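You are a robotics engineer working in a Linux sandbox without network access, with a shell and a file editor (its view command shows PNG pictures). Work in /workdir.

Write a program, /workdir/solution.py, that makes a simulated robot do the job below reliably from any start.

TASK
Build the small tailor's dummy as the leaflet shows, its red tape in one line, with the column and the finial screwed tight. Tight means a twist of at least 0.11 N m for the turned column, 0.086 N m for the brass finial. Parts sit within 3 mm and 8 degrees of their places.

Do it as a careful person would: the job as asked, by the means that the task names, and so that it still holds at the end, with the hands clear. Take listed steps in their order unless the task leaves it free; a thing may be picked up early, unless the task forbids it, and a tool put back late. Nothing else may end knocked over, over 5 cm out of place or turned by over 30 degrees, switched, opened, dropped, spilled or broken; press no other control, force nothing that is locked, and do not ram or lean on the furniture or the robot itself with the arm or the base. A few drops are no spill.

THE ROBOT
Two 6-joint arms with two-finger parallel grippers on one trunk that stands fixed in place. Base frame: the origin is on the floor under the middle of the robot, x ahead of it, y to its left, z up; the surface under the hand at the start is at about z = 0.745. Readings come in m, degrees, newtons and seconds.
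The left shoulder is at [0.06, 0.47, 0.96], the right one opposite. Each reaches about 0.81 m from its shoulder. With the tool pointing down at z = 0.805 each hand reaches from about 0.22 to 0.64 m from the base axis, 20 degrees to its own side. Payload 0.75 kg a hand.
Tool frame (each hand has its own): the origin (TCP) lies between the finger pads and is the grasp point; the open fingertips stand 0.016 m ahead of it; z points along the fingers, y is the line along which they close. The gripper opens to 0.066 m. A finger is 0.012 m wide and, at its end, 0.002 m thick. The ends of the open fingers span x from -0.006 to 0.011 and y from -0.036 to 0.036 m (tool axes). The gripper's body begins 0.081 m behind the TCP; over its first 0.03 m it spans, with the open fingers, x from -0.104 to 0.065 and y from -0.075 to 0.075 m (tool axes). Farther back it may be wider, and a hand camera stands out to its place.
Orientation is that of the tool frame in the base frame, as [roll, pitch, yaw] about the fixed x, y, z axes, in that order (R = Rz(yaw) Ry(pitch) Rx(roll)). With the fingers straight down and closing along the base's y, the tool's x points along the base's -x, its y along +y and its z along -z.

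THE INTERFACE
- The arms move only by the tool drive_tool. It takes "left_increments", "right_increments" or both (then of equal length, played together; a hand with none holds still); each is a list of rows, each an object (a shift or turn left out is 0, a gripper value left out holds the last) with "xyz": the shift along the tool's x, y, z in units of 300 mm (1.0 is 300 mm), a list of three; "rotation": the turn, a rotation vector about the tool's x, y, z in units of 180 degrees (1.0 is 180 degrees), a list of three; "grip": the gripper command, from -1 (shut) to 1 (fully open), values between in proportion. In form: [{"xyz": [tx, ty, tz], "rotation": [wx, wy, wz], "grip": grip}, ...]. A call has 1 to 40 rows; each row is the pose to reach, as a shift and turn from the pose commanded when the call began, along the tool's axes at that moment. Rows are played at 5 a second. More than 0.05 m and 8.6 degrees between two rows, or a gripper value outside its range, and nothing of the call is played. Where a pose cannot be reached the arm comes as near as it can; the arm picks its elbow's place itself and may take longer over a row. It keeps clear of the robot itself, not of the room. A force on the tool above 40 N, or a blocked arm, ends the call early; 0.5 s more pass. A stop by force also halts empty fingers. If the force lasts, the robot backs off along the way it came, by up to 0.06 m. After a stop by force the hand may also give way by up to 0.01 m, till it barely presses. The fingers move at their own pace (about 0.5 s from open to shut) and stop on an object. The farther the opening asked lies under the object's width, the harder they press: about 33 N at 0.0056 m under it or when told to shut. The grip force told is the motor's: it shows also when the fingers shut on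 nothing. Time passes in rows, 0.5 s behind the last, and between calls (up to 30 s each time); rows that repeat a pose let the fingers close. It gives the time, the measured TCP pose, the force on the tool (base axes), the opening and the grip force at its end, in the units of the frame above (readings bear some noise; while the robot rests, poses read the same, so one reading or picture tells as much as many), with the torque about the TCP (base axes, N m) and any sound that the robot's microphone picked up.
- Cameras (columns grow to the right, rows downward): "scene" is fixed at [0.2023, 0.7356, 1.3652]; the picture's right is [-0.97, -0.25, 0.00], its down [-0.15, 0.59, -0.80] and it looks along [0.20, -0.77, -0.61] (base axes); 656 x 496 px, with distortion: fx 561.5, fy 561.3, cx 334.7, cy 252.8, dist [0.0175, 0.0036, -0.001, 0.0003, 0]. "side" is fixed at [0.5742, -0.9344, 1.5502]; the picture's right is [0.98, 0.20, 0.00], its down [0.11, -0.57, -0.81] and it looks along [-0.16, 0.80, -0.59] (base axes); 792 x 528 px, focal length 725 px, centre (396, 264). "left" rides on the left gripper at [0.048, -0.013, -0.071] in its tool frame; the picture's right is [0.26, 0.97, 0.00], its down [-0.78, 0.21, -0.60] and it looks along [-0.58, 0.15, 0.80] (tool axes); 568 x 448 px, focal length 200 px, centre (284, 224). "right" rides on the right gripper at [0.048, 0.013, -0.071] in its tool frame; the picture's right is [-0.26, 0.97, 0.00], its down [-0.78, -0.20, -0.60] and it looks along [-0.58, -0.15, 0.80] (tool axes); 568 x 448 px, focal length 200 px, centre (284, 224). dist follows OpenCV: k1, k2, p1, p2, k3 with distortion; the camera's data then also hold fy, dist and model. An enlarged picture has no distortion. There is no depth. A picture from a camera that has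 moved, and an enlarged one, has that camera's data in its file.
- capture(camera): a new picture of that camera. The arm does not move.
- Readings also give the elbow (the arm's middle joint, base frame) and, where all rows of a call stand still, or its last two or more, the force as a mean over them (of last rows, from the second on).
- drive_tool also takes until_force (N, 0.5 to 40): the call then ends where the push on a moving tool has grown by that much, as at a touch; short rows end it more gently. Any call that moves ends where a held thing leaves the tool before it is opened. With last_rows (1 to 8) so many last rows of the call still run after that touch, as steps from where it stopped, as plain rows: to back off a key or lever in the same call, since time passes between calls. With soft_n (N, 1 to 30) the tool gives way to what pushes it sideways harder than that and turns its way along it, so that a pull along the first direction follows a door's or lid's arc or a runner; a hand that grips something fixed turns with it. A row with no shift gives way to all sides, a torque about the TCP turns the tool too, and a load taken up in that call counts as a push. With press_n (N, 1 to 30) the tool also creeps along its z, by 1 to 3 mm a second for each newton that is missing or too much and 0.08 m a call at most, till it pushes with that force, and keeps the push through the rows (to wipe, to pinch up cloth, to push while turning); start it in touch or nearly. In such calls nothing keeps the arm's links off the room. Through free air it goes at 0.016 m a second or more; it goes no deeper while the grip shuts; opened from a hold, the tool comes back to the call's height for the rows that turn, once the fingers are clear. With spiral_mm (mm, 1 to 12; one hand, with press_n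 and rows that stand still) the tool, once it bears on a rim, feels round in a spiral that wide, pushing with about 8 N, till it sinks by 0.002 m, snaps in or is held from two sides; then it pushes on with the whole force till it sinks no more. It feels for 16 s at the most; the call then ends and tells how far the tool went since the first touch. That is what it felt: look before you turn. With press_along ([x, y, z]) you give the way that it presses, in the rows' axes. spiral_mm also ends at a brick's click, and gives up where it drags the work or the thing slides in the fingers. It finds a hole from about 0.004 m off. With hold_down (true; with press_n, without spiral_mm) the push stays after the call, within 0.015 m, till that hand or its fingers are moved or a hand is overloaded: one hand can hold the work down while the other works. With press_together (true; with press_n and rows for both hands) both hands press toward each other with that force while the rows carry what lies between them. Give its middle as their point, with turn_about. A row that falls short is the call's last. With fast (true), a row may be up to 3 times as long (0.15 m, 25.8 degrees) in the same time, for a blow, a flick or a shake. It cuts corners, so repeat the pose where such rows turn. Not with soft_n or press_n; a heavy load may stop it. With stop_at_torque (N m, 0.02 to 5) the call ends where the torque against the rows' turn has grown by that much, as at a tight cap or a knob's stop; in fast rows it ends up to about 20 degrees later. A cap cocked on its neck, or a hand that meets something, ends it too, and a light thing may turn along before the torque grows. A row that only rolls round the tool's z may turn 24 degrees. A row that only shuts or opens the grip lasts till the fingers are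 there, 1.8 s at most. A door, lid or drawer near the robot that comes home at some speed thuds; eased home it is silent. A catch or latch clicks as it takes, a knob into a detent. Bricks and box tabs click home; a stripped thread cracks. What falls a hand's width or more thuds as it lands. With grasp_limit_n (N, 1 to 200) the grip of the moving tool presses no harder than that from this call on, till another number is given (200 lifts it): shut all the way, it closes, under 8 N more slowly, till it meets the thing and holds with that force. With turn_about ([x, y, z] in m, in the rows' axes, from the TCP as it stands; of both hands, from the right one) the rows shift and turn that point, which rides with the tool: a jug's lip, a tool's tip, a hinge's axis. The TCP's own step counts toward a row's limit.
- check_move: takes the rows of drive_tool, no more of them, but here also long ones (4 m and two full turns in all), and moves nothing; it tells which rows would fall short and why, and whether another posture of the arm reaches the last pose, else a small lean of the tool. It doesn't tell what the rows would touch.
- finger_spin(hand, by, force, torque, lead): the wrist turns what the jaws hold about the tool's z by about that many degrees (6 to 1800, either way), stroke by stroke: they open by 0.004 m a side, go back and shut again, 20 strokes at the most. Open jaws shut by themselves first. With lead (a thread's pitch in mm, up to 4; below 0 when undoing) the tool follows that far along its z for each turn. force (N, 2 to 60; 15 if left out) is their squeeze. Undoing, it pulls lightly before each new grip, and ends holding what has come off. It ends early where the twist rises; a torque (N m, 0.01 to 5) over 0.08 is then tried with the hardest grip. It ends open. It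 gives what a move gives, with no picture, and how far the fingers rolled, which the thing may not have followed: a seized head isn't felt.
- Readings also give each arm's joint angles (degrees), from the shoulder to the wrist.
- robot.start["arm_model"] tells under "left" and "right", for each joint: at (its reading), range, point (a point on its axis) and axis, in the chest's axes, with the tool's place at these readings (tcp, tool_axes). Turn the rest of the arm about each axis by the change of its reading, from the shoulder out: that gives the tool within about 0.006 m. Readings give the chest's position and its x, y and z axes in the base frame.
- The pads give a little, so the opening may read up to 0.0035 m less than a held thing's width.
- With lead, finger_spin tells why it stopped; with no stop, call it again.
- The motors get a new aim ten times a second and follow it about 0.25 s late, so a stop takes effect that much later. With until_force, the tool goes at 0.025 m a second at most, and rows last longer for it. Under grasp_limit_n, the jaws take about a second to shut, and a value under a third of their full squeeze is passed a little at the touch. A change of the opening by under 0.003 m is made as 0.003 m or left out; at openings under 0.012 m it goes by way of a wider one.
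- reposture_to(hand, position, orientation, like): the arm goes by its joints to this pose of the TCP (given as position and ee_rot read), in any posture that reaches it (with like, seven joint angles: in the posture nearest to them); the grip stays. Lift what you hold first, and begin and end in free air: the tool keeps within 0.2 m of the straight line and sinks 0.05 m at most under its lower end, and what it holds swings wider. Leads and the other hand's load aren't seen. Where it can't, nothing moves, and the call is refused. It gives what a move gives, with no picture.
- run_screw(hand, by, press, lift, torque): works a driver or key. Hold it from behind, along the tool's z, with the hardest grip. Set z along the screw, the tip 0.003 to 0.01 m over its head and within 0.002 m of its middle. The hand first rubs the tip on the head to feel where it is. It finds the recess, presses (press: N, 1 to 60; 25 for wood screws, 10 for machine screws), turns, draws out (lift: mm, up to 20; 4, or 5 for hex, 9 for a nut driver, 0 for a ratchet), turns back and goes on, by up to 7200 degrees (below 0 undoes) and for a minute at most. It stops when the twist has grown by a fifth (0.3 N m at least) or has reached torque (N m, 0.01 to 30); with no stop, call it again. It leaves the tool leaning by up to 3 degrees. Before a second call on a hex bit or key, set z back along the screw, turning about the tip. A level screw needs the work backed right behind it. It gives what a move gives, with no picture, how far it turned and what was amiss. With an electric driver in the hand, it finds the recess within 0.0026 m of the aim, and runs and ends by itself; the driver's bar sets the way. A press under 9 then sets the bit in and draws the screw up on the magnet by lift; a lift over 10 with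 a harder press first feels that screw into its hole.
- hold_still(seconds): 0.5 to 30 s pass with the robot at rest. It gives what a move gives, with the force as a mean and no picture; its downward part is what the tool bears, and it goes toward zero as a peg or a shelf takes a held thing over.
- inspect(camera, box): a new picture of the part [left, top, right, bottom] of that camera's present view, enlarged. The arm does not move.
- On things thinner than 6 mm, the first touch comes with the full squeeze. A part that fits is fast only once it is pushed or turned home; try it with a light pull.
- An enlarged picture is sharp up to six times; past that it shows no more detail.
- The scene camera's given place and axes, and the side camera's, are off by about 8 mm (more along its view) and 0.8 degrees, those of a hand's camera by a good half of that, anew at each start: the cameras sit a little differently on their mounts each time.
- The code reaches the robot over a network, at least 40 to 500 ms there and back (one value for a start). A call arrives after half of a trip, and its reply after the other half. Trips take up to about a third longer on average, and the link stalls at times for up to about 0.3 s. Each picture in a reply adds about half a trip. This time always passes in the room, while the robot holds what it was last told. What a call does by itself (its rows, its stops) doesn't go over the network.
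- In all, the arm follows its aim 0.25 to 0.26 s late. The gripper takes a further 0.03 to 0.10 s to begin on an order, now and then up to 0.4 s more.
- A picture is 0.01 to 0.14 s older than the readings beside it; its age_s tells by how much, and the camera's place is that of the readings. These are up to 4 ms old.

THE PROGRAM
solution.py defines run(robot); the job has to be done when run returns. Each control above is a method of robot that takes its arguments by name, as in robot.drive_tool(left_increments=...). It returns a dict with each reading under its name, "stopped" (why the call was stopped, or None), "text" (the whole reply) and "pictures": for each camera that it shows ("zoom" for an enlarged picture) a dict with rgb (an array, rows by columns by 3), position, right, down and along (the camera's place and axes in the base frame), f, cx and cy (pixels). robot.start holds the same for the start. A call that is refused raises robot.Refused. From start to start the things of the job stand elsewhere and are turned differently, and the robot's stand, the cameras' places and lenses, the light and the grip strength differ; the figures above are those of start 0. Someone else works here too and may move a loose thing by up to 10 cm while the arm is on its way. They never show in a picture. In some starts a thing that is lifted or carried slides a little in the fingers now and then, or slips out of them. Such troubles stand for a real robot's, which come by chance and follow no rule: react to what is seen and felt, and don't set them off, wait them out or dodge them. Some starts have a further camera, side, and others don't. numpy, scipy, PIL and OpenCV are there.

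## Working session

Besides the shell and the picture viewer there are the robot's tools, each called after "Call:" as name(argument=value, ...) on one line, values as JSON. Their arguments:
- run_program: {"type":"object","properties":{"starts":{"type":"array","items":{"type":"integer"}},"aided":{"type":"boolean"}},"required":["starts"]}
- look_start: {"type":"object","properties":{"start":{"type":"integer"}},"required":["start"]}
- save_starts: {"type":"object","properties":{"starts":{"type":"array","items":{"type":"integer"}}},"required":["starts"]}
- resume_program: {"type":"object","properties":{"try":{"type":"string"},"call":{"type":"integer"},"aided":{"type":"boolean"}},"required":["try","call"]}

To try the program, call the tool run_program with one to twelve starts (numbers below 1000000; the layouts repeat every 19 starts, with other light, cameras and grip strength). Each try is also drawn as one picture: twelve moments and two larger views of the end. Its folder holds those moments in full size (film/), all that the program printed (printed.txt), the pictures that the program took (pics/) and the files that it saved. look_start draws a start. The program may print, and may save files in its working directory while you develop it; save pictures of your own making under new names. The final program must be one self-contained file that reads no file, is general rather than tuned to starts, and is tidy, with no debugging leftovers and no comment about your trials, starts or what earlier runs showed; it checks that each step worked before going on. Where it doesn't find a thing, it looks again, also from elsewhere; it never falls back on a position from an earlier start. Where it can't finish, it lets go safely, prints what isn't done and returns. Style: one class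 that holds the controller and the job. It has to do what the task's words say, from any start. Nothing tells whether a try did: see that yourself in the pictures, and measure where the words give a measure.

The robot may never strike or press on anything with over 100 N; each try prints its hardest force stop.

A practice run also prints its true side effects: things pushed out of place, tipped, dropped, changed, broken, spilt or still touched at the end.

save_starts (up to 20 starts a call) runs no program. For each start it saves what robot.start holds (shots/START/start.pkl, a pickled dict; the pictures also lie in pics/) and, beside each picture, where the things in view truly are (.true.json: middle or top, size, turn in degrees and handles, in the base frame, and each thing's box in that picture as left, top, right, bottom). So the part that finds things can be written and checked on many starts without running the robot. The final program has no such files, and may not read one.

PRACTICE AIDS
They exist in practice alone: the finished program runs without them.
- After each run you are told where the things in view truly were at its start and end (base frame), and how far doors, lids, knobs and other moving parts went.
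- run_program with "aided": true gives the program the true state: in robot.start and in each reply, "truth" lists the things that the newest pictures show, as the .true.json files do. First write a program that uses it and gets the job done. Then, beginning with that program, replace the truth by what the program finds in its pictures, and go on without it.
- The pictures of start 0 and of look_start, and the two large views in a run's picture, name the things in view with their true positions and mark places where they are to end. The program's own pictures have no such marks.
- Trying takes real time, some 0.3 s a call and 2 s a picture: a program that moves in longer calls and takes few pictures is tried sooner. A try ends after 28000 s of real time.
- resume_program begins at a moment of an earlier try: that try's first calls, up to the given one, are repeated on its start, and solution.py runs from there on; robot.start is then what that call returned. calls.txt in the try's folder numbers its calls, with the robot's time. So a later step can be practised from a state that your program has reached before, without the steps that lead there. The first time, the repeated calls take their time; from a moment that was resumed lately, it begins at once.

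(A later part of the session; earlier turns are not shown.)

```bash
cd /workdir; cat src/b_vision.py; ls runs/035_start8/o | head -50
```

```text
# ------------------------------------------------------------------------ parts

CLOTH, WOOD, LINEN, RED, BRASS, BROWN, STEEL, BLACK, GREEN, BLUE = range(10)
UNLIKE, ANYTHING = -1, -2


def shape(rings, tenon=None, hollow=False):
    """A part as a stack of elliptic rings about the dummy's axis, its tape toward -y.

    A ring is its height, half length, half width and middle in y (mm), and the
    material up to the next ring. A tenon is its half length, half width and height.
    """
    rings = np.array(rings, float)
    sizes, materials = rings[:, :4] * MM, rings[:-1, 4].astype(int)
    tenon = None if tenon is None else np.array(tenon) * MM
    top = sizes[:, 0].max()
    return SimpleNamespace(rings=sizes, materials=materials, tenon=tenon, hollow=hollow,
                           taped=LINEN in materials, radius=sizes[:, 1].max(), top=top,
                           height=top + (0 if tenon is None else tenon[2]))


def turned(rings, hollow=False):
    return shape([(z, r, r, 0, material) for z, r, material in rings], hollow=hollow)


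SHAPES = {
    'foot': turned([(0, 0, BLACK), (0, 65.3, BLACK), (8.2, 66, BLACK), (10.4, 64.9, BLACK),
                    (22.2, 17, BLACK), (22.2, 4, STEEL), (28.5, 4, STEEL), (29.8, 3.2, STEEL),
                    (29.8, 0, STEEL)]),
    'column': turned([(0, 0, BROWN), (0, 16.8, BROWN), (12.4, 16.7, BROWN), (17.8, 11, BROWN),
                      (31.8, 13.4, BROWN), (47, 10.4, BROWN), (55, 14.9, BROWN), (55, 4.5, STEEL),
                      (78.5, 4.5, STEEL), (80, 3.3, STEEL), (80, 0, STEEL)]),
    'collar': turned([(0, 5.1, BRASS), (0, 21.1, BRASS), (10, 21, BRASS), (10, 5.1, BRASS),
                      (6, 5.1, BRASS)], hollow=True),
    'hip': shape([(0, 0, 0, 0, WOOD), (0, 42.4, 26.5, 1, LINEN), (9, 43.5, 27.3, 1, LINEN),
                  (18.1, 43.6, 27.7, 1, BLACK), (21.4, 43.6, 27.6, 1, LINEN),
                  (30, 42.5, 26.9, 1, LINEN), (38, 40.3, 26.2, 1, LINEN),
                  (45, 38.5, 25, 1, WOOD), (45, 0, 0, 0, WOOD)], tenon=(12, 6.5, 10)),
    'waist': shape([(0, 0, 0, 0, WOOD), (0, 38.5, 25, 1, LINEN), (8, 36, 24.1, 0.7, LINEN),
                    (16, 32.9, 22.8, 0.3, LINEN), (21.2, 32.4, 22.3, 0.1, GREEN),
                    (24.6, 32.2, 22.2, -0.1, LINEN), (33, 32.7, 22.9, -0.7, LINEN),
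                    (40, 34, 23.5, -1, WOOD), (40, 0, 0, 0, WOOD)], tenon=(12, 6.5, 10)),
    'chest': shape([(0, 0, 0, 0, WOOD), (0, 34, 23.5, -1, LINEN), (10, 36, 24.4, -1.3, LINEN),
                    (20.2, 38.9, 27.7, -3, BLUE), (23.5, 39.4, 27.7, -3, LINEN),
                    (31, 40.1, 27.5, -2.8, LINEN), (37, 41, 27, -2, WOOD), (37, 0, 0, 0, WOOD)],
                   tenon=(12, 6.5, 10)),
    'shoulder': shape([(0, 0, 0, 0, WOOD), (0, 41, 27, -2, LINEN), (8, 43.5, 25.2, -1.2, LINEN),
                       (16, 45.6, 22.1, -0.2, LINEN), (24, 45.3, 19.1, 0.6, LINEN),
                       (28, 45, 17.7, 0.9, LINEN), (30, 42.9, 17.3, 0.8, LINEN),
                       (34, 34.5, 16.6, 0.8, LINEN), (39, 22.7, 15.8, 0.5, LINEN),
                       (43, 16.4, 15, 0, WOOD), (43, 0, 0, 0, WOOD)], tenon=(7, 4.5, 10)),
    'neck': shape([(0, 0, 0, 0, WOOD), (0, 16.5, 15, 0, LINEN), (7, 14.9, 14.4, 0, LINEN),
                   (14, 14.1, 14.1, 0, LINEN), (22, 13.9, 13.9, 0, WOOD), (22, 2.9, 2.9, 0, STEEL),
                   (36.8, 2.9, 2.9, 0, STEEL), (38, 2, 2, 0, STEEL), (38, 0, 0, 0, STEEL)]),
    'disc': turned([(0, 3.3, BROWN), (0, 15.4, BROWN), (9.5, 15.2, BROWN), (9.5, 3.3, BROWN),
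                    (6, 3.3, BROWN)], hollow=True),
    'finial': turned([(0, 0, BRASS), (0, 9.1, BRASS), (4.8, 9.1, BRASS), (8, 11.9, BRASS),
                      (17.5, 11.9, BRASS), (22, 9.6, BRASS), (26, 6.6, BRASS), (29, 1.5, BRASS),
                      (29, 0, BRASS)]),
}
ORDER = list(SHAPES)
# What each part is mounted on, and how many mm above that part's underside it sits.
SEATS = {'column': ('foot', 22.2), 'collar': ('column', 55), 'hip': ('column', 65),
         'waist': ('hip', 45), 'chest': ('waist', 40), 'shoulder': ('chest', 37),
         'neck': ('shoulder', 43), 'disc': ('neck', 22), 'finial': ('neck', 31.5)}
# The threads: how far above its seat a part rests before it is turned, and when it is tight (N m).
THREADS = {'column': SimpleNamespace(lead_in=5 * MM, pitch=1.25 * MM, tight=0.11),
           'finial': SimpleNamespace(lead_in=5.3 * MM, pitch=1.0 * MM, tight=0.086)}
# The angles, in degrees about x, at which a part can come to rest when it falls over.
FALLEN = {'foot': [], 'column': [93], 'collar': [90], 'hip': [94, 151, 180],
          'waist': [92, 149, 180], 'chest': [73, -84, 155, 180], 'shoulder': [106],
          'neck': [93], 'disc': [90], 'finial': [90, 117]}
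# The leaflet's board, from the middle of its lower edge: it leans away along x.
BOARD = np.array([(0.134 * up, y, 0.265 * up) for up in np.linspace(0, 1, 30)
                  for y in np.linspace(-0.21, 0.21, 43)])
TAPE_HALF_WIDTH = 1.8 * MM


def middle(name):
    return np.array([0, 0, SHAPES[name].height / 2])


def extent(name):
    """The radius of a ball about a part's middle that holds it."""
    rings = SHAPES[name].rings
    return np.hypot(rings[:, 0] - SHAPES[name].height / 2, rings[:, 1]).max()


def surface(rings, band, part, angle):
    """Points part way up a band between two rings, with the ways round and up."""
    rise = rings[band + 1] - rings[band]
    z, a, b, y = np.moveaxis(rings[band] + rise * part[..., None], -1, 0)
    dz, da, db, dy = np.moveaxis(rise, -1, 0)
    c, s = np.cos(angle), np.sin(angle)
    return (np.stack([a * c, y + b * s, z], -1),
            unit(np.stack([-(a + 1e-6) * s, (b + 1e-6) * c, 0 * z], -1)),
            unit(np.stack([da * c, dy + db * s, dz], -1)))


def facing(rings, band, part, angle, eye):
    points, around, up = surface(rings, *np.broadcast_arrays(band, part, angle))
    return np.sum(unit(np.cross(around, up)) * unit(eye - points), -1)


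def skin(name, step):
    """Points all over a part, about a step apart, with their normals and materials."""
    part, rows = SHAPES[name], []
    for band, (low, high) in enumerate(zip(part.rings, part.rings[1:])):
        levels = math.ceil(np.linalg.norm((high - low)[:2]) / step)
        for level in (np.arange(levels) + 0.5) / levels:
            count = math.ceil(math.pi * (low + (high - low) * level)[1:3].sum() / step)
            rows += [(band, level, 2 * math.pi * i / count) for i in range(count)]
    band, level, angle = np.array(rows).T
    points, around, up = surface(part.rings, band.astype(int), level, angle)
    return points, unit(np.cross(around, up)), part.materials[band.astype(int)]


def laid(name, axes):
    """The pose in which a part with these axes touches the table, its middle over the origin."""
    part, (u, v, w) = SHAPES[name], axes[2]
    z, a, b, y = part.rings.T
    lowest = (z * w + y * v - np.hypot(a * u, b * v)).min()
    if part.tenon is not None:
        lowest = min(lowest, part.height * w - part.tenon[:2] @ np.abs([u, v]))
    return frame(axes, [*-axes[:2] @ middle(name), TABLE_Z - lowest])


def resting_poses(name, angle):
    """The ways in which a part can rest on the table when it is tipped by so many degrees."""
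    count = 24 if angle else 1 if SHAPES[name].tenon is None else 12
    return [laid(name, rot_z(k * math.pi / 12) @ rot_x(angle * DEG)) for k in range(count)]


def safe_lean(name):
    """How far a part may lean when it is let go, and still be sure to come to stand."""
    return 0.55 * math.atan2(SHAPES[name].rings[1, 2], 0.45 * SHAPES[name].height)


def upright(pose):
    return lean(pose) < 20 * DEG


def upside_down(pose):
    return lean(pose) > 135 * DEG


def on_table(pose, slide, turn):
    """The deviations of a resting part that may have slid (mm) and turned (degrees)."""
    if upright(pose):
        return spread((slide, slide, 0.1), (0.2, 0.2, turn))
    return spread(np.hypot(slide * np.linalg.norm(pose[:2, :3], axis=0), 0.7), max(turn, 3))


def contains(name, points, margin=0.3 * MM):
    part = SHAPES[name]
    rings = part.rings[1:3] if part.hollow else part.rings[1:-1]
    x, y, z = np.moveaxis(points, -1, 0)
    heights = rings[:, 0] + np.arange(len(rings)) * 1e-7
    a, b, offset = (np.interp(z, heights, rings[:, i]) for i in (1, 2, 3))
    inside = (x / (a - margin)) ** 2 + ((y - offset) / (b - margin)) ** 2 < 1
    inside &= (z > margin) & (z < part.top - margin)
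    if part.tenon is not None:
        a, b, height = part.tenon + MM
        inside |= (abs(x) < a) & (abs(y) < b) & (z > part.top) & (z < part.top + height)
    return inside


def hidden_by(name, points, eye):
    """Which points a part hides from an eye, all in that part's frame."""
    radius, rays = extent(name) + 5 * MM, unit(eye - points)
    closest = np.sum((middle(name) - points) * rays, -1)
    near = np.linalg.norm(points + rays * closest[:, None] - middle(name), axis=1) < radius
    near &= (closest > -radius) & (closest < np.linalg.norm(eye - points, axis=1))
    steps = np.append(np.arange(1, 12, 1.5) * MM, np.arange(12 * MM, 2 * radius, 3 * MM))
    march = np.maximum(closest[near] - radius, 0)[:, None] + steps
    near[near] = contains(name, points[near, None] + rays[near, None] * march[..., None]).any(1)
    return near


def part_outline(name, eye, step):
    """The edges that a part shows to an eye.

    Each row is a point, the way along the edge, the way to its inner side, and the
    materials on the inner and the outer side.
    """
    part, rows = SHAPES[name], []
    rings, materials = part.rings, part.materials

    def add(band, level, angle, upright, side, inner, outer):
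        band, level, angle = np.broadcast_arrays(band, level, angle)
        points, around, up = surface(rings, band, level, angle)
        across = (np.cross(around, up) if outer == UNLIKE else around) if upright else up
        rows.append(np.column_stack([points, up if upright else around, across * side,
                                     np.tile([inner, outer], (len(points), 1))]))

    for k in range(1, len(materials)):
        count = int(np.clip(math.pi * rings[k, 1:3].sum() / step, 10, 90))
        angle = (np.arange(count) + 0.5) * 2 * math.pi / count
        below, above = facing(rings, k - 1, 1.0, angle, eye), facing(rings, k, 0.0, angle, eye)
        both = angle[(below > 0.1) & (above > 0.1)]
        before, after = rings[k] - rings[k - 1], rings[k + 1] - rings[k]
        if materials[k] != materials[k - 1]:
            add(k, 0.0, both, False, 1, materials[k], materials[k - 1])
        if part.hollow and k == 3:
            add(k - 1, 1.0, angle[below > 0.1], False, -1, materials[k], ANYTHING)
        elif before[1] * after[0] > before[0] * after[1]:
            add(k, 0.0, angle[(below <= 0) & (above > 0)], False, 1, materials[k], UNLIKE)
            add(k - 1, 1.0, angle[(below > 0) & (above <= 0)], False, -1, materials[k - 1], UNLIKE)
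    grid = np.linspace(0, 2 * math.pi, 49)
    for k, rise in enumerate(np.diff(rings, axis=0)):
        if rise[0] < 0.3 * MM:
            continue
        count = max(1, round(math.hypot(rise[0], rise[1]) / step))
        level = (np.arange(count) + 0.5) / count
        front = facing(rings, k, level[:, None], grid, eye)
        i, j = np.nonzero(front[:, :-1] * front[:, 1:] < 0)
        angle = grid[j] + grid[1] * front[i, j] / (front[i, j] - front[i, j + 1])
        add(k, level[i], angle, True, -1, materials[k], UNLIKE)
        for side in (-1, 1) if materials[k] == LINEN else ():
            angle = side * TAPE_HALF_WIDTH / (rings[k, 1] + rise[1] * level) - math.pi / 2
            seen = facing(rings, k, level, angle, eye) > 0.25
            add(k, level[seen], angle[seen], True, -side, RED, LINEN)
    rows = np.concatenate(rows)
    rows = rows[~hidden_by(name, rows[:, :3], eye)]
    against_itself = hidden_by(name, rows[:, :3], 2 * rows[:, :3] - eye)
    return rows[~(against_itself & (rows[:, 10] == UNLIKE))]


def finger_outline(gap):
    """The edges of both fingers as the hand's own camera sees them, in the tool frame."""
    corners = np.array([[14.04, 15.41, -14], [8.78, 0.07, 16],
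                        [-1.42, -0.16, 15.43], [-12.17, 2.87, -14]]) * MM + [0, gap / 2, 0]
    rows = []
    for k, (first, last, count) in enumerate([(0.1, 0.95, 16), (0.25, 0.8, 8), (0.05, 0.7, 12)]):
        along = corners[k + 1] - corners[k]
        for level, side in itertools.product(np.linspace(first, last, count), (-1, 1)):
            point = corners[k] + along * level
            vectors = np.array([point, unit(along), unit(corners.mean(0) - point)]) * [1, side, 1]
            rows.append([*vectors.ravel(), BLACK, UNLIKE])
    return np.array(rows)


# ----------------------------------------------------------------------- grasps

# Per part, in mm: the height at which the pads take it, how far the fingertips
# reach below that, and its width there across y and, for a tenon, across x.
HOLDS = {'foot': (26.7, 3.2, 8), 'column': (55, 7, 30), 'collar': (5.7, 4.2, 42),
         'hip': (50.5, 4.2, 13, 24), 'waist': (45.5, 4.2, 13, 24), 'chest': (42.5, 4.2, 13, 24),
         'shoulder': (48.5, 4.2, 9, 14), 'neck': (15, 8, 28, 28), 'disc': (5.6, 4.1, 31),
         'finial': (13, 8, 24)}
LYING_HOLDS = {'column': [(69, 7, 9), (31, 7, 27)], 'collar': [(5, 6, 42)], 'hip': [(54.5, 5, 24)],
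               'waist': [(49.5, 5, 24)], 'chest': [(46.5, 5, 24)], 'shoulder': [(52.5, 5, 14)],
               'neck': [(15, 7, 28)], 'disc': [(4.8, 6, 31)], 'finial': [(14, 6, 24)]}
PAD = np.array([(3 + side * (9 - z / 5), 0, z) for z in range(-14, 17, 2)
                for side in np.linspace(-1, 1, 7)]) * MM


def pinches(name, pose):
    """The lines along which the jaws can close on a resting part, each with its hold."""
    part = SHAPES[name]
    if upright(pose):
        height, depth, *widths = HOLDS[name]
        lines = [rot_z(heading(pose[:, 0]) + k * math.pi / 8)[:, 1] for k in range(16)]
        return [(line, (height, depth, widths[k // 4 % len(widths)]))
                for k, line in enumerate(lines) if k % 4 == 0 or not part.taped]
    if upside_down(pose):
        ways = [(pose[:3, 1], (4, 6, 2 * part.rings[1:3, 2].max() / MM))]
    else:
        ways = [(unit(np.cross([0, 0, 1], pose[:3, 2])), hold) for hold in LYING_HOLDS[name]]
        end_to_end = np.array([part.height / 2, min(part.radius / 2, 9 * MM), part.height]) / MM
        ways += [(pose[:3, 2], end_to_end)] if part.height < FULL_GAP else []
    return [(side * line, hold) for line, hold in ways for side in (1, -1)]


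def grasps(name, pose, tilts):
    """Ways to take a resting part, each as a tool pose in its frame."""
    for tilt, (line, hold) in itertools.product(tilts, pinches(name, pose)):
        height, depth, width = np.array(hold) * MM
        ahead = unit(np.cross(line, [0, 0, 1]))
        jaws, axes = np.column_stack([ahead, line, np.cross(ahead, line)]), rot_y(tilt * DEG) @ DOWN
        pad = PAD @ axes.T
        lowest = pad[:, 2].min()
        touch = np.append(pad[pad[:, 2] < lowest + 2 * depth, :2].mean(0), lowest + depth)
        if name in THREADS and tilt == 0:
            touch[:2] = 0
        tool = inverse(pose) @ frame(jaws @ axes, apply(pose, [0, 0, height]) - jaws @ touch)
        pads = apply(tool, np.vstack([PAD + [0, side * (width / 2 + 2 * MM), 0] for side in (1, -1)]))
        if upright(pose) or (apply(pose, pads)[:, 2].min() > TABLE_Z + 3 * MM
                             and not contains(name, pads).any()):
            yield SimpleNamespace(tool=tool, width=width, tilt=tilt,
                                  opening=min(width + 0.018, FULL_GAP))


def swung(axes, tool, angle):
    """A held part's axes after a turn about the jaws' line that leaves the tool the steeper."""
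    turns = [axes @ Rotation.from_rotvec(side * angle * tool[:3, 1]).as_matrix() for side in (1, -1)]
    return min(turns, key=lambda turn: turn[2] @ tool[:3, 2])


# --------------------------------------------------------------------- pictures

# Per material: the colour under the light that shows the cloth in its own, and
# the spread of redness, blueness and brightness.
COLOURS = np.array([
    (92, 108, 90, 0.04, 0.035, 0.36), (215, 172, 105, 0.06, 0.09, 0.25),
    (175, 168, 142, 0.035, 0.06, 0.45), (130, 22, 20, 0.35, 0.25, 0.4),
    (165, 135, 42, 0.07, 0.22, 0.5), (68, 42, 28, 0.14, 0.1, 0.45),
    (175, 175, 170, 0.04, 0.05, 0.45), (30, 29, 28, 0.045, 0.065, 0.55),
    (25, 90, 35, 0.25, 0.25, 0.4), (28, 45, 130, 0.2, 0.3, 0.4)], np.float32)


def colour_features(rgb):
    red, green, blue = np.moveaxis(np.log(np.maximum(rgb, 0) + 12), -1, 0)
    return np.stack([red - green, blue - green, green], -1)


def material_odds(rgb):
    """For every pixel the probability of each material; brass in a glare looks like wood."""
    offsets = (colour_features(rgb)[..., None, :] - colour_features(COLOURS[:, :3])) / COLOURS[:, 3:]
    density = (1 + np.sum(offsets ** 2, -1) / 6) ** -4.5 / COLOURS[:, 3:].prod(1)
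    odds = density / (density.sum(-1, keepdims=True) + 0.05)
    odds[..., BRASS] += odds[..., WOOD]
    return odds


def picture_pose(picture):
    axes = np.column_stack([picture['right'], picture['down'], picture['along']])
    return frame(Rotation.from_matrix(axes).as_matrix(), picture['position'])


def picture_lens(picture):
    return np.array([picture['f'], picture['cx'] - 0.5, picture['cy'] - 0.5])


def project(lens, points):
    return points[..., :2] / np.maximum(points[..., 2:], 1e-3) * lens[0] + lens[1:]


def on_plane(lens, camera, pixels, height):
    """Where the rays of pixels meet a level plane; far off if they never do."""
    flat = (np.asarray(pixels) - lens[1:]) / lens[0]
    rays = np.concatenate([flat, np.ones_like(flat[..., :1])], -1) @ camera[:3, :3].T
    return camera[:3, 3] + rays * (height - camera[2, 3]) / np.minimum(rays[..., 2:], -1e-3)


def white_balance(picture):
    """Gains that give the table's cloth its own colour."""
    rows, columns = np.mgrid[2:picture['rgb'].shape[0]:4, 2:picture['rgb'].shape[1]:4]
    x, y, _ = on_plane(picture_lens(picture), picture_pose(picture),
                       np.stack([columns, rows], -1), TABLE_Z).transpose(2, 0, 1)
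    on_table = (x > 0.28) & (x < 0.58) & (y > -0.35) & (y < 0.6)
    colours = picture['rgb'][rows, columns][on_table].astype(np.float32)
    colours = colours[(colours[:, 1] > 55) & (colours[:, 1] < 165)]
    return COLOURS[CLOTH, :3] / np.median(colours, 0) if len(colours) > 50 else np.ones(3, np.float32)


def edge_pixels(view, pose, outline):
    """The pixels of an outline and the normals there that point to the inner side."""
    points = apply(pose, outline[:, :3])
    pixels = project(view.lens, points)
    along, inward = (project(view.lens, points + outline[:, i:i + 3] @ pose[:3, :3].T * 1e-4) - pixels
                     for i in (3, 6))
    normals = unit(along[:, ::-1] * [-1, 1])
    return pixels, normals * np.sign(np.sum(normals * inward, 1, keepdims=True))


def in_picture(view, pixels, margin=1):
    return np.all((pixels > margin) & (pixels < np.array(view.image.shape[1::-1]) - 1 - margin), -1)


def slide_outline(view, pose, outline, reach):
    """Turns a pose about the camera, by up to so many pixels, to where its outline fits best."""
    odds = material_odds(cv2.resize(view.image, None, fx=1 / 3, fy=1 / 3,
                                    interpolation=cv2.INTER_AREA))
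    outline = outline[outline[:, 10] == UNLIKE]
    pixels, normals = edge_pixels(view, pose, outline)
    steps = int(reach / 3) + 1
    pad = ((2 * steps + 3,) * 2,) * 2
    maps = {int(material): (np.pad(odds[..., int(material)], pad),
                            np.pad(1 - odds[..., int(material)], pad))
            for material in set(outline[:, 9])}
    score = np.zeros((2 * steps + 1,) * 2, np.float32)
    nearness = np.exp(-np.linspace(-0.6, 0.6, len(score)) ** 2)
    usable = in_picture(view, pixels, -3 * steps)
    for pixel, normal, material in zip(pixels[usable], normals[usable], outline[usable, 9]):
        sides = np.round((pixel + [4 * normal, -4 * normal] - 1) / 3).astype(int) + steps + 3
        inner, outer = (chart[v:v + len(score), u:u + len(score)]
                        for chart, (u, v) in zip(maps[int(material)], sides))
        score += inner * outer
    score = cv2.GaussianBlur(score, (0, 0), 0.8) * np.outer(nearness, nearness)
    best = np.unravel_index(np.argmax(score), score.shape)
    centre = apply(pose, outline[:, :3].mean(0))
    moved = centre + np.append((np.array(best[::-1]) - steps) * 3 * centre[2] / view.lens[0], 0)
    return from_vector([0, 0, 0, *np.cross(unit(centre), unit(moved))]) @ pose


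def find_edges(view, outline, pixels, normals, reach):
    """Looks along each normal for a step between the right materials."""
    steps = np.arange(-reach - 5, reach + 6, dtype=np.float32)
    lines = (pixels[:, None] + normals[:, None] * steps[:, None]).astype(np.float32)
    colours = cv2.remap(view.image, lines[..., 0], lines[..., 1], cv2.INTER_LINEAR)
    odds, index, visible = material_odds(colours), np.arange(len(outline)), in_picture(view, lines)
    inner = odds[index, :, outline[:, 9].astype(int)]
    outer = np.select([outline[:, 10:] == UNLIKE, outline[:, 10:] == ANYTHING], [1 - inner, 1],
                      odds[index, :, outline[:, 10].astype(int)])
    slope = np.pad(np.linalg.norm(colours[:, 2:] - colours[:, :-2], axis=-1), ((0, 0), (1, 1)))

    def at(values, *offsets):
        return np.max([values[:, 5 + offset:len(steps) - 5 + offset] for offset in offsets], 0)

    score = at(inner, 2, 3, 5) * at(outer, -2, -3, -5)
    score *= np.clip(at(slope, 0) / 15, 0, 1) * (at(visible, 3) & at(visible, -3))
    score *= at(slope, 0) >= at(slope, -2, -1, 1, 2)
    best = np.argmax(score * np.exp(-(steps[5:-5] / reach) ** 2), 1)
    before, peak, after = (slope[index, best + k] for k in (4, 5, 6))
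    fraction = np.clip((before - after) / (2 * (before - 2 * peak + after) - 1e-9), -0.5, 0.5)
    covered = (odds[index, best + 2, BLACK] > 0.5) & (outline[:, 10] == UNLIKE)
    return pixels + normals * (steps[best + 5] + fraction)[:, None], score[index, best] > 0.4, covered


def fit_outline(view, outline_at, expected, covariance, reach):
    """Fits a pose in the camera's frame to the picture, or gives None.

    The result holds the pose, the curvature and slope of the picture's cost there,
    and how many edge points, and what share of them, were found where they belong.
    """
    pose, prior = expected, np.linalg.inv(covariance)
    outline = outline_at(pose)
    if np.sum(outline[:, 10] == UNLIKE) < 8:
        return None
    if reach > 12:
        pose = slide_outline(view, pose, outline, reach)
    for span in (14, 8, 5, 3, 3) if reach > 7 else (7, 4, 3):
        outline = outline_at(pose)
        if len(outline) < 8:
            return None
        pixels, normals = edge_pixels(view, pose, outline)
        targets, found, covered = find_edges(view, outline, pixels, normals, span)
        found &= ~covered | (span <= 5)
        if found.sum() < 8:
            return None
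        for scale in np.maximum(span / np.array([2.5, 4, 5.5, 7]), 0.6):
            points = apply(pose, outline[:, :3])
            misses = np.sum(normals * (project(view.lens, points) - targets), 1)
            slopes = np.column_stack([normals, -np.sum(normals * points[:, :2], 1) / points[:, 2]])
            slopes = slopes * (view.lens[0] / points[:, 2:]) @ pose[:3, :3]
            jacobian = np.hstack([slopes, np.cross(outline[:, :3], slopes)])
            weighted = jacobian.T * found / (1 + (misses / scale) ** 2) ** 2 / (2 * scale) ** 2
            curvature, slope = weighted @ jacobian, weighted @ misses
            step = -np.linalg.solve(curvature + prior, slope + prior @ between(expected, pose))
            pose = pose @ from_vector(step)
    good = found & (abs(misses) < 1.5)
    due = good | in_picture(view, pixels) & (outline[:, 9] != STEEL)
    return SimpleNamespace(pose=pose, curvature=curvature, slope=slope + curvature @ step,
                           count=good.sum(), share=good.sum() / max(due.sum(), 1),
                           outline=outline, good=good, pixels=pixels)


def odds_at(view, pixels, materials):
    """The probabilities of materials at some pixels; none outside the picture."""
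    if view.odds is None:
        view.odds = material_odds(view.image)
    u, v = np.moveaxis(np.clip(pixels + 0.5, 0, np.array(view.image.shape[1::-1]) - 1).astype(int), -1, 0)
    return view.odds[v, u, materials] * in_picture(view, pixels, 0)


def ground_odds(view, pixels, places):
    """How much some pixels round each place look like the cloth or, if it is raised, the foot."""
    return (odds_at(view, pixels, CLOTH) + odds_at(view, pixels, BLACK) * (places[:, 2:] > 0)).mean(1)


def likeness(view, camera, name, pose, shifts):
    """For each shift of a pose, how much the picture looks like the part there, on bare ground."""
    points, normals, materials = skin(name, extent(name) / 5)
    points = apply(inverse(camera), apply(pose, points) + shifts[:, None])
    pixels = project(view.lens, points)
    front = -np.sum(unit(points) * (normals @ pose[:3, :3].T @ camera[:3, :3]), -1)
    front *= front > 0.25
    inside = np.sum(front * odds_at(view, pixels, materials), 1) / (front.sum(1) + 1e-9)
    ways = circle(16)[:, :2]
    rim = np.take_along_axis(pixels, np.argmax(pixels @ ways.T, 1)[..., None], 1)
    rim += ways * (2 + 0.15 * extent(name) * view.lens[0] / np.maximum(points[:, :1, 2:], 0.02))
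    return inside * np.sqrt(ground_odds(view, rim, shifts))


def sightings(view, camera, name, angles, places, hidden):
    """The likeliest places of a part, the best first; for each, a resting pose at every angle."""
    groups, found = [resting_poses(name, angle) for angle in angles], []
    centres = apply(groups[0][0], middle(name)) + places
    inner, outer = (project(view.lens, apply(inverse(camera), centres[:, None] + extent(name) * ring))
                    for ring in (0.35 * circle(5), 1.4 * circle(8)))
    alike = sum(odds_at(view, inner, kind) for kind in set(SHAPES[name].materials)).mean(1) > 0.35
    alike &= ground_odds(view, outer, places) > 0.15
    places = places[alike][~hidden(apply(inverse(camera), centres[alike]))]
    if len(places) == 0:
        return found
    scores = [np.array([likeness(view, camera, name, pose, places) for pose in poses])
              for poses in groups]
    best = np.vstack(scores).max(0)
    while len(found) < 5 and best.max() > 0.25:
        near = np.linalg.norm(places - places[np.argmax(best)], axis=1) < extent(name)
        peaks = [np.unravel_index(np.argmax(score * near), score.shape) for score in scores]
        found.append([shift(*places[place]) @ poses[turn]
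                      for poses, (turn, place) in zip(groups, peaks)])
        best[near] = 0
    return found


def leaflet_votes(view, camera, stands):
    """For some places and turns of the leaflet, how well paper and cloth lie where they should."""
    edge = np.linspace(-0.2, 0.2, 9)
    paper = [(0.004, y, 0.008) for y in edge] + [(z / 2, y, z) for y in (-0.2, 0.2) for z in (0.03, 0.06)]
    cloth = [(-0.008, y, 0) for y in edge] + [(x, y, 0) for y in (-0.22, 0.22) for x in (-0.005, 0.005)]
    points = np.array(paper + cloth) @ stands[:, :3, :3].transpose(0, 2, 1) + stands[:, None, :3, 3]
    pixels = project(view.lens, apply(inverse(camera), points))
    white = odds_at(view, pixels, STEEL) + odds_at(view, pixels, LINEN)
    return (white - odds_at(view, pixels, CLOTH)) @ np.repeat([1, -1], [len(paper), len(cloth)])


def tape_votes(view, name, pose, turns, hidden):
    """For turns of a part about its axis, how much red rather than linen lies where its tape is."""
    part = SHAPES[name]
    low, high = part.rings[1, 0], part.top
    heights = low + (high - low) * np.linspace(0.1, 0.9, 9)
    band = np.searchsorted(part.rings[:, 0], heights) - 1
    level = (heights - part.rings[band, 0]) / np.diff(part.rings[:, 0])[band]
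    across = np.linspace(-1, 1, 5 if part.tenon is None else 15) * (0.1 if part.tenon is None else 0.2)
    grid = np.broadcast_arrays(band[:, None], level[:, None], turns[:, None, None] + across - math.pi / 2)
    points = apply(pose, surface(part.rings, *grid)[0])
    pixels = project(view.lens, points)
    seen = (facing(part.rings, *grid, inverse(pose)[:3, 3]) > 0.25).all(-1)
    seen &= ~hidden(points[:, :, len(across) // 2].reshape(-1, 3)).reshape(seen.shape)
    red, linen = odds_at(view, pixels, RED), odds_at(view, pixels, LINEN)
    return np.sum(seen * (np.minimum(red.sum(-1) / 3, 1) - linen.min(-1)), 1)
008_side_foot.jpg
009_scene_hip.jpg
010_scene_hip.jpg
011_scene_hip.jpg
012_scene_hip.jpg
013_scene_hip.jpg
014_scene_hip.jpg
015_scene_hip.jpg
016_scene_hip.jpg
017_scene_hip.jpg
018_scene_hip.jpg
019_scene_hip.jpg
020_scene_hip.jpg
021_scene_shoulder.jpg
026_scene_waist.jpg
031_scene_column.jpg
032_scene_column.jpg
033_scene_column.jpg
034_scene_column.jpg
035_scene_column.jpg
036_scene_column.jpg
037_scene_column.jpg
038_scene_column.jpg
039_scene_chest.jpg
040_scene_chest.jpg
041_scene_chest.jpg
042_scene_chest.jpg
058_side_disc.jpg
064_side_column.jpg
065_side_column.jpg
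066_side_column.jpg
067_side_column.jpg
068_side_column.jpg
069_side_column.jpg
070_side_chest.jpg
071_side_chest.jpg
072_side_chest.jpg
073_side_chest.jpg
081_side_column.jpg
083_left_chest.jpg
1000_side_chest.jpg
1001_side_chest.jpg
1002_side_chest.jpg
1003_side_chest.jpg
1004_side_chest.jpg
1005_side_chest.jpg
1006_side_chest.jpg
1007_side_chest.jpg
1008_side_chest.jpg
1009_side_chest.jpg
```

```bash
cd /workdir; cat src/a_geometry.py; cat dev/harness.py; cat lg.sh; cat dev/sol_full.py
```

```text
"""Builds the small tailor's dummy from the parts that lie on the table.

Outlines of the parts, fitted to camera pictures, feed one Kalman filter that
holds the poses of the parts and the errors of the cameras and arms. One hand
builds; the other fetches far parts, watches the joints and steadies the work.
Lengths are in metres and angles in radians unless a comment says otherwise.
"""
import contextlib
import itertools
import math
from types import SimpleNamespace

import cv2
import numpy as np
from scipy.spatial import cKDTree
from scipy.spatial.transform import Rotation

MM, DEG = 1e-3, math.pi / 180
TABLE_Z = 0.745


# ---------------------------------------------------------------- rigid motions

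def rot_x(angle):
    c, s = math.cos(angle), math.sin(angle)
    return np.array([[1, 0, 0], [0, c, -s], [0, s, c]])


def rot_y(angle):
    c, s = math.cos(angle), math.sin(angle)
    return np.array([[c, 0, s], [0, 1, 0], [-s, 0, c]])


def rot_z(angle):
    c, s = math.cos(angle), math.sin(angle)
    return np.array([[c, -s, 0], [s, c, 0], [0, 0, 1]])


def frame(rotation=None, position=(0, 0, 0)):
    pose = np.eye(4)
    if rotation is not None:
        pose[:3, :3] = rotation
    pose[:3, 3] = position
    return pose


def shift(x=0.0, y=0.0, z=0.0):
    return frame(position=(x, y, z))


def inverse(pose):
    return frame(pose[:3, :3].T, -pose[:3, :3].T @ pose[:3, 3])


def from_vector(vector):
    """The pose for a shift and a rotation vector."""
    return frame(cv2.Rodrigues(np.array(vector[3:], float))[0], vector[:3])


def to_vector(pose):
    return np.concatenate([pose[:3, 3], Rotation.from_matrix(pose[:3, :3]).as_rotvec()])


def between(start, end):
    """Shift and rotation vector from one pose to another, in the axes of the first."""
    return to_vector(inverse(start) @ end)


def apply(pose, points):
    return np.asarray(points) @ pose[:3, :3].T + pose[:3, 3]


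def unit(vectors):
    return vectors / (np.linalg.norm(vectors, axis=-1, keepdims=True) + 1e-12)


def circle(count):
    """Level unit vectors, evenly spread."""
    return np.array([rot_z(2 * math.pi * k / count)[:, 0] for k in range(count)])


def wrap(angle):
    return (angle + math.pi) % (2 * math.pi) - math.pi


def heading(vector):
    return math.atan2(vector[1], vector[0])


def lean(pose):
    """The angle between a pose's z axis and the vertical."""
    return math.acos(np.clip(pose[2, 2], -1, 1))


def spread(shifts, turns):
    """Six standard deviations from shifts in mm and turns in degrees."""
    return np.concatenate([np.broadcast_to(shifts, 3) * MM, np.broadcast_to(turns, 3) * DEG])


# ------------------------------------------------------------------------- arms

SIDE = {'left': 1, 'right': -1}
OTHER = {'left': 'right', 'right': 'left'}
SHOULDER = {hand: np.array([0.06, 0.47 * side, 0.96]) for hand, side in SIDE.items()}
UPPER_ARM, FOREARM, WRIST_TO_TCP = np.array([0.06, 0, 0.3]), 0.3, 0.1997
FLANGE = np.array([[0.0, 0, 1], [0, 1, 0], [-1, 0, 0]])
DOWN = np.diag([-1.0, 1, -1])
JOINT_RANGE = np.array([[-170, -95, 24, -120, -98, -168], [170, 66, 160, 120, 120, 168]]) * DEG
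DECK_EDGE = np.array([0.172, 0.833])
ARM_BALLS = 8
WRIST_BEND = 12 * DEG
FULL_GAP, TIP = 0.066, 0.016


def arm_chain(hand, joints):
    """The tool pose, and a point on and the direction of every joint's axis."""
    side, shoulder = SIDE[hand], SHOULDER[hand]
    waist = rot_z(-side * joints[0])
    upper = waist @ rot_y(joints[1])
    fore = upper @ rot_y(joints[2] - math.pi / 2)
    rolled = fore @ rot_x(-side * joints[3])
    bent = rolled @ rot_y(joints[4])
    elbow = shoulder + upper @ UPPER_ARM
    wrist = elbow + fore[:, 0] * FOREARM
    tool = frame(bent @ rot_x(-side * joints[5]) @ FLANGE, wrist + bent[:, 0] * WRIST_TO_TCP)
    points = [shoulder, shoulder, elbow, wrist, wrist, wrist]
    axes = [-side * waist[:, 2], waist[:, 1], waist[:, 1],
            -side * fore[:, 0], rolled[:, 1], -side * bent[:, 0]]
    return tool, points, axes


def forward(hand, joints):
    return arm_chain(hand, joints)[0]


def solve_arm(hand, tool):
    """The joints for a tool pose; an arm that is too short points toward it."""
    side, axes = SIDE[hand], tool[:3, :3] @ FLANGE.T
    wrist = tool[:3, 3] - axes[:, 0] * WRIST_TO_TCP - SHOULDER[hand]
    upper, crank = np.linalg.norm(UPPER_ARM), math.atan2(UPPER_ARM[0], UPPER_ARM[2])
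    cosine = (wrist @ wrist - upper ** 2 - FOREARM ** 2) / (2 * upper * FOREARM)
    bend = math.acos(np.clip(cosine, -1, 1))
    pitch = (math.atan2(math.hypot(*wrist[:2]), wrist[2]) - crank
             - math.atan2(FOREARM * math.sin(bend), upper + FOREARM * math.cos(bend)))
    rest = (rot_z(heading(wrist)) @ rot_y(pitch + bend + crank - math.pi / 2)).T @ axes
    sign = 1 if rest[2, 0] <= 0 else -1
    return np.array([-side * heading(wrist), pitch, bend + crank,
                     -side * math.atan2(sign * rest[1, 0], -sign * rest[2, 0]),
                     sign * math.acos(np.clip(rest[0, 0], -1, 1)),
                     -side * math.atan2(sign * rest[0, 1], sign * rest[0, 2])])


def in_range(joints):
    """Whether a posture keeps off the joints' stops and off the straight wrist."""
    return bool(np.all((joints > JOINT_RANGE[0]) & (joints < JOINT_RANGE[1]))
                and abs(joints[4]) > WRIST_BEND)


def gravity_torques(hand, joints):
    tool, points, axes = arm_chain(hand, joints)
    shoulder, elbow, wrist = points[1:4]
    links = [(0.8, (shoulder + elbow) / 2, 2), (0.75, (elbow + wrist) / 2, 4),
             (0.9, (wrist + tool[:3, 3]) / 2, 6)]
    torques = np.zeros(6)
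    for mass, centre, carriers in links:
        for j in range(carriers):
            arm = centre - points[j]
            torques[j] += 9.81 * mass * (axes[j][1] * arm[0] - axes[j][0] * arm[1])
    return torques


def joint_lag(hand, joints, direction):
    """How far sag and friction keep joints from their command when they last moved so."""
    load = gravity_torques(hand, joints)
    sag = np.array([0, 0.15, 0.15, 0.5, 0.5, 0]) * load
    friction = np.array([0.3, 0.15, 0.3, 0.2, 0.2, 0.3]) + 0.075 * abs(load)
    return (sag - direction * friction) * DEG


def hand_spheres(gap):
    """Centres and radii of balls that cover the gripper, in the tool frame."""
    half = gap / MM / 2
    finger = [(2, 3, 11, 7), (2, 5, 0, 11), (1, 9, -15, 14), (0, 14, -35, 19), (0, 20, -60, 24)]
    balls = [(x, side * (half + y), z, r) for x, y, z, r in finger for side in (-1, 1)]
    balls += [(x, y, -108, 32) for x, y in ((-76, 0), (-40, 0), (36, 0), (0, -46), (0, 46))]
    balls += [(48, 0, -80, 28), (0, 0, -150, 52), (0, 0, -200, 48)]
    balls = np.array(balls) * MM
    return balls[:, :3], balls[:, 3]


def clears_table(tool):
    centres, radii = hand_spheres(0)
    return (apply(tool, centres)[:, 2] - radii)[radii > 0.02].min() > TABLE_Z + 5 * MM


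def arm_spheres(hand, joints, gap):
    """The tool pose, and balls that cover the gripper and then the arm, in the base frame."""
    tool, points, _ = arm_chain(hand, joints)
    centres, radii = hand_spheres(gap)
    links = np.vstack([np.linspace(points[1], points[2], 5)[2:],
                       np.linspace(points[2], points[3], 7)[1:-1]])
    return tool, np.vstack([apply(tool, centres), links]), np.append(radii, [0.045] * ARM_BALLS)


def behind_balls(points, eye, centres, radii):
    """Which points some balls hide from an eye."""
    rays, offsets = points - eye, centres - eye
    nearest = unit(rays) @ offsets.T
    along = np.clip(nearest, 0, np.linalg.norm(rays, axis=1, keepdims=True))
    beyond = np.sum(offsets ** 2, 1) - radii ** 2
    return np.any((beyond + along * (along - 2 * nearest) < 0) & (beyond > 0), 1)


def behind_deck(points, eye):
    """Which points the robot's deck hides from an eye above it."""
    rays, depth = eye - points, DECK_EDGE[1] - points[:, 2]
    crossing = points[:, 0] + rays[:, 0] * depth / np.maximum(rays[:, 2], 1e-3)
    return (depth > 0) & (rays[:, 2] > depth) & (crossing < DECK_EDGE[0])


def robot_distance(hand, points):
    """How far points are from the robot's deck and from the base of an arm."""
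    deck = np.linalg.norm(np.maximum(points[:, [0, 2]] - DECK_EDGE, 0), axis=1)
    offsets = points - SHOULDER[hand]
    base = np.hypot(np.linalg.norm(offsets[:, :2], axis=1), np.maximum(offsets[:, 2], 0))
    return np.minimum(deck - 0.005, base - 0.1)


"""Dev helpers: truth comparison, picture overlays."""
import pickle, time, traceback, os
from main import *
import main
np.set_printoptions(precision=2,suppress=True,linewidth=170)
NAMES={'dummy foot':'foot','brass collar':'collar','hip block':'hip','waist block':'waist','chest block':'chest','shoulder block':'shoulder','neck block':'neck','neck disc':'disc','turned column':'column','brass finial':'finial'}
AXIS={'hip':-1.0,'waist':-0.5,'chest':2.6,'shoulder':2.0}
def truepose(t):
    n=NAMES[t['name']]
    R=rot_z(t['yaw']*DEG)
    if n=='column' and t['tilt']>45: R=R@rot_y(t['tilt']*DEG)
    return frame(R,np.array(t['centre'])-R[:,2]*SHAPES[n].height/2+R[:,1]*AXIS.get(n,0)*MM)
class Spy:
    def __init__(s,robot):
        s.r=robot; s.start=robot.start; s.Refused=robot.Refused; s.truth={}; s.other={}; s.n=0; s.age={}; s.take(robot.start); s.texts=[]; s.log=lambda *a:None
    def take(s,r):
        for t in r.get('truth') or []:
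            if t['name'] in NAMES: s.truth[NAMES[t['name']]]=t; s.age[NAMES[t['name']]]=s.n
            else: s.other[t['name']]=t
    def __getattr__(s,n):
        f=getattr(s.r,n)
        def g(**k):
            try: r=f(**k)
            except s.Refused as e: s.n+=1; s.log('REFUSED',n,e); raise
            s.n+=1; s.take(r); s.texts.append((s.n,n,{a:(b if 'increments' not in a else len(b)) for a,b in k.items()},r.get('text')))
            if r.get('stopped'): s.log('STOPPED',r['stopped'])
            for l in (r.get('text') or '').split('\n'):
                if 'sound' in l.lower() or 'thud' in l or 'crack' in l: s.log('SOUND',l)
            return r
        return g
def mm(v): return np.round(np.r_[v[:3]/MM,v[3:]/DEG],1)
def short(v): return '('+','.join('%g'%x for x in v)+')'
class Dev(DummyBuilder):
    verbose=False; keep=False
    def __init__(s,robot):
        s.shots=0; s.file=None
        super().__init__(Spy(robot))
        s.robot.log=s.note
    def note(s,*a):
        if s.file is None: s.file=open('log.txt','w')
        print('[%d t%.0f]'%(s.robot.n,s.reply['t']),*a,file=s.file,flush=True)
    def say(s,*a): print('[%d t%.0f]'%(s.robot.n,s.reply['t']),*a); s.note(*a)
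    def seed(s,name):
        s.attach(name,None,truepose(s.robot.truth[name]),spread((1,1,.1),(.2,.2,3)) if name!='column' or s.robot.truth[name]['tilt']<45 else spread((.3,1,1),(3,1,1)))
    def err(s,name):
        t=s.robot.truth.get(name)
        if t is None or name not in s.parent: return None
        P=s.pose(name); c=apply(P,middle(name)-[0,AXIS.get(name,0)*MM,0])
        return np.round(np.r_[(c-t['centre'])/MM,wrap(heading(P[:,0])-t['yaw']*DEG)/DEG if SHAPES[name].taped and t['tilt']<45 else wrap(heading(P[:,2])-t['yaw']*DEG)/DEG if t['tilt']>45 else 0,lean(P)/DEG-t['tilt']],1)
    def es(s,name):
        e=s.err(name); return name+(short(e) if e is not None else '?')
    def tr(s,name):
        t=s.robot.truth.get(name); return '%s %s yaw %s tilt %s'%(name,t['centre'],t['yaw'],t['tilt']) if t else name+'?'
    def fit(s,view,name,within=None):
        f=super().fit(view,name,within); s.shots+=1
        s.note('     fit %d %s %s'%(s.shots,view.camera,name),None if f is None else 'n %d share %.2f sur %.1f'%(f.count,f.share,f.surprise),s.es(name) if name in SHAPES else '')
        bad=f is None or f.count<22 or f.share<(0.65 if within else .55) or f.surprise>30
        if s.keep or bad:
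            im=np.clip(view.image,0,255).astype(np.uint8).copy()
            if f is not None:
                for u,g in zip(f.pixels,f.good): cv2.circle(im,(int(round(u[0])),int(round(u[1]))),1,(0,255,255) if g else (255,0,255),-1)
            os.makedirs('o',exist_ok=True); cv2.imwrite('o/%03d_%s_%s.jpg'%(s.shots,view.camera,name),im[...,::-1])
        return f
    def finish(s):
        open('texts.txt','w').write('\n'.join('%s %s %s\n%s'%t for t in s.robot.texts))
class Logged(Dev):
    def job(s): s.run()
    def find(s,view,name,angles):
        super().find(view,name,angles); lying=name in s.parent and not upright(s.pose(name))
        if name in s.parent:
            e=s.err(name); s.note('found',view.camera,s.es(name),'lying' if lying else '')
            if e is not None and np.abs(e[:3]).max()>25: s.say('FALSE FIND',view.camera,s.es(name))
    def survey(s):
        super().survey()
        t=s.robot.other.get('leaflet'); c=s.leaflet[:43].mean(0); d=s.leaflet[42]-s.leaflet[0]
        le='' if t is None else short(np.round(np.r_[(c-apply(frame(rot_z((t['yaw']+90)*DEG),[*t['centre'][:2],TABLE_Z]),[-.0965,0,0]))[:2]/MM,heading(d)/DEG-t['yaw']-180]))
        s.note('survey',*[s.es(n)+('' if s.tape_known(n) else '*') for n in SHAPES])
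        odd=[s.es(n)+('' if s.tape_known(n) else '*') for n in SHAPES if n not in s.parent or not s.tape_known(n) or s.err(n) is not None and (np.abs(s.err(n)[:3]).max()>4 or abs(s.err(n)[3])>6)]
        s.say('survey',*odd,'leaflet',le,'cpu %.0f'%time.process_time())
    def forget(s,name):
        if traceback.extract_stack(limit=2)[0].name!='recognise': s.say('forget',s.es(name),traceback.extract_stack(limit=2)[0].name)
        super().forget(name)
    def watch(s,h,*a,**k):
        r=super().watch(h,*a,**k); s.note('watch',h,r); return r
    def take_hold(s,n,g):
        s.note('take',g.hand,g.tilt,s.es(n),s.tr(n)); super().take_hold(n,g); s.note('held gap %.1f'%(s.gap(g.hand)/MM),s.es(n),s.tr(n))
    def check_hold(s,h,n,c):
        a=inverse(s.pose(h))@s.pose(n); e=s.es(n)
        try: return super().check_hold(h,n,c)
        finally: s.note('check_hold',e,'->',s.es(n),'moved',short(mm(between(a,inverse(s.pose(h))@s.pose(n)))),'gap %.1f'%(s.gap(h)/MM))
    def put(s,h,n,P):
        s.note('put',n,P[:3,3]); super().put(h,n,P); s.note('put done',s.es(n),s.tr(n))
    def nudge(s,n):
        s.say('nudge',s.es(n),s.tr(n)); r=super().nudge(n); s.note('nudged',r,s.tr(n)); return r
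    def slide_foot(s,g,w): super().slide_foot(g,w); s.note('slid',s.es('foot'),s.tr('foot'))
    def misfit(s,n):
        m=super().misfit(n); s.note('misfit',n,'aside %.1f above %.1f lean %.1f turn %.1f'%(m.aside/MM,m.above/MM,m.lean/DEG,m.turn/DEG),s.es(n),s.tr(n),[s.reply[h+'_ft_force'] for h in SIDE if s.carrier(n)==h]); return m
    def creep(s,h,*t,**k):
        a=(s.pose(h)-t[-1])[:3,3]/MM; super().creep(h,*t,**k); s.note('creep',h,len(t),short(np.round(a,1)),'->',short(np.round((s.pose(h)-t[-1])[:3,3]/MM,1)),s.reply[h+'_ft_force'])
    def twist(s,h,r):
        t=super().twist(h,r); s.note('   twist',r,'%.3f'%t,'q6 %.0f'%(s.joints[h][5]/DEG)); return t
    def regrip(s,n): super().regrip(n); s.note('regrip',s.es(n),s.tr(n),s.tr('shoulder' if n=='finial' else 'foot'))
    def add(s,n):
        s.note('ADD',n); super().add(n); s.note('added',s.es(n),s.tr(n))
    def build(s):
        try: super().build()
        except Trouble as e:
            s.say('recover',repr(e),' < '.join('%s:%d'%(f.name,f.lineno) for f in traceback.extract_tb(e.__traceback__)[::-1][:5] if 'main' in f.filename)); s.troubles=getattr(s,'troubles',0)+1
            if s.troubles>s.patience: raise RuntimeError('enough')
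            raise
    patience=12
    def finish(s):
        super().finish(); s.say('end cpu %.0f'%time.process_time(),' '.join('%s %.0f'%(n[:3],s.robot.truth[n]['yaw']) for n in ('hip','waist','chest','shoulder','neck') if n in s.robot.truth))
def launch(cls,robot):
    b=cls(robot)
    try: b.job()
    except Exception as e: b.say('EXC',repr(e),' < '.join('%s:%d'%(f.name,f.lineno) for f in traceback.extract_tb(e.__traceback__)[::-1][:7]))
    finally: b.finish()
#!/bin/sh
# lg.sh RUN [pattern] : log without fits and twists
d=$(ls -d /workdir/runs/$1* | tail -1); grep -v -e ' fit ' -e ' twist ' $d/log.txt | cut -c1-${2:-200}
import sys; sys.path.insert(0,'/workdir/dev')
from harness import *
def run(robot):
    if MASK(int(abs(robot.start['left_position'][0])*1e4+.5)):
        robot.start['pictures'].pop('side',None); print('side masked')
    launch(Logged,robot)
MASK=lambda k: k%2
```

```bash
cd /workdir; grep -n -e 'fit 23[0-9] ' -e 'fit 24[0-5] ' -e recover runs/035_start8/log.txt | cut -c1-200 | head -40; ls runs/035_start8/o | grep -e '^23' -e '^24' | head -30; python3 - <<'E'
import cv2,glob,numpy as np
fs=sorted(glob.glob('runs/035_start8/o/23[4-9]_*')+glob.glob('runs/035_start8/o/24[0-3]_*'))
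ims=[cv2.resize(cv2.imread(f),(568,448)) for f in fs][:9]
for i,f in zip(ims,fs): cv2.putText(i,f.split('/')[-1],(5,20),0,.6,(255,255,255),2)
while len(ims)%3: ims.append(ims[0]*0)
cv2.imwrite('v/m.png',np.vstack([np.hstack(ims[i:i+3]) for i in range(0,len(ims),3)]))
E
```

```text
406:[503 t714]      fit 230 right hip n 91 share 0.82 sur 0.9 hip(1,0.3,-0.3,0.4,0.2)
407:[504 t714]      fit 231 left waist n 45 share 0.78 sur 0.1 waist(-0,0.4,0.2,0.6,0.1)
408:[505 t714]      fit 232 right waist n 127 share 0.86 sur 0.4 waist(-0.6,0.4,0.2,0.4,0.4)
409:[506 t714]      fit 233 scene waist n 37 share 0.48 sur 0.3 waist(-0.4,0.4,0.2,0.5,0.3)
415:[515 t736]      fit 234 left chest n 69 share 0.75 sur 0.6 chest(0.9,1.1,0.5,0.4,0)
416:[516 t736]      fit 235 scene chest n 110 share 0.55 sur 0.5 chest(1.1,0.7,0.5,0.3,0)
417:[517 t736]      fit 236 side chest n 88 share 0.54 sur 0.3 chest(0.9,0.9,0.5,0.4,0)
418:[519 t740]      fit 237 left chest n 44 share 0.49 sur 0.1 chest(0.9,0.9,0.5,0.4,0)
419:[520 t740]      fit 238 scene chest n 93 share 0.48 sur 0.1 chest(0.9,0.9,0.5,0.4,0)
420:[521 t740]      fit 239 side chest n 70 share 0.48 sur 0.1 chest(0.9,0.9,0.5,0.4,0)
421:[522 t740]      fit 240 left chest n 37 share 0.47 sur 0.1 chest(0.9,0.9,0.5,0.4,0)
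422:[523 t740]      fit 241 scene chest n 92 share 0.48 sur 0.1 chest(0.9,0.9,0.5,0.4,0)
423:[524 t740]      fit 242 side chest n 70 share 0.47 sur 0.0 chest(0.9,0.9,0.5,0.4,0)
425:[524 t740] recover Trouble('the chest is not where it was') confirm:1647 < take_hold:1668 < pick:1677 < add:1980
426:[530 t751]      fit 243 scene chest n 107 share 0.60 sur 1.7 chest(1.3,-1.3,0.5,11,0)
427:[530 t751]      fit 244 scene chest n 8 share 0.04 sur 0.0 chest(4.8,20.3,4.8,-34,73)
428:[530 t751]      fit 245 scene chest None chest(20.1,26.2,4.5,131,84)
921:[629 t938] recover Trouble('the chest is not where it was') confirm:1647 < take_hold:1668 < pick:1677 < add:1980
233_scene_waist.jpg
236_side_chest.jpg
237_left_chest.jpg
238_scene_chest.jpg
239_side_chest.jpg
240_left_chest.jpg
241_scene_chest.jpg
242_side_chest.jpg
243_scene_chest.jpg
244_scene_chest.jpg
245_scene_chest.jpg
246_scene_chest.jpg
247_scene_chest.jpg
248_scene_chest.jpg
249_scene_chest.jpg
```

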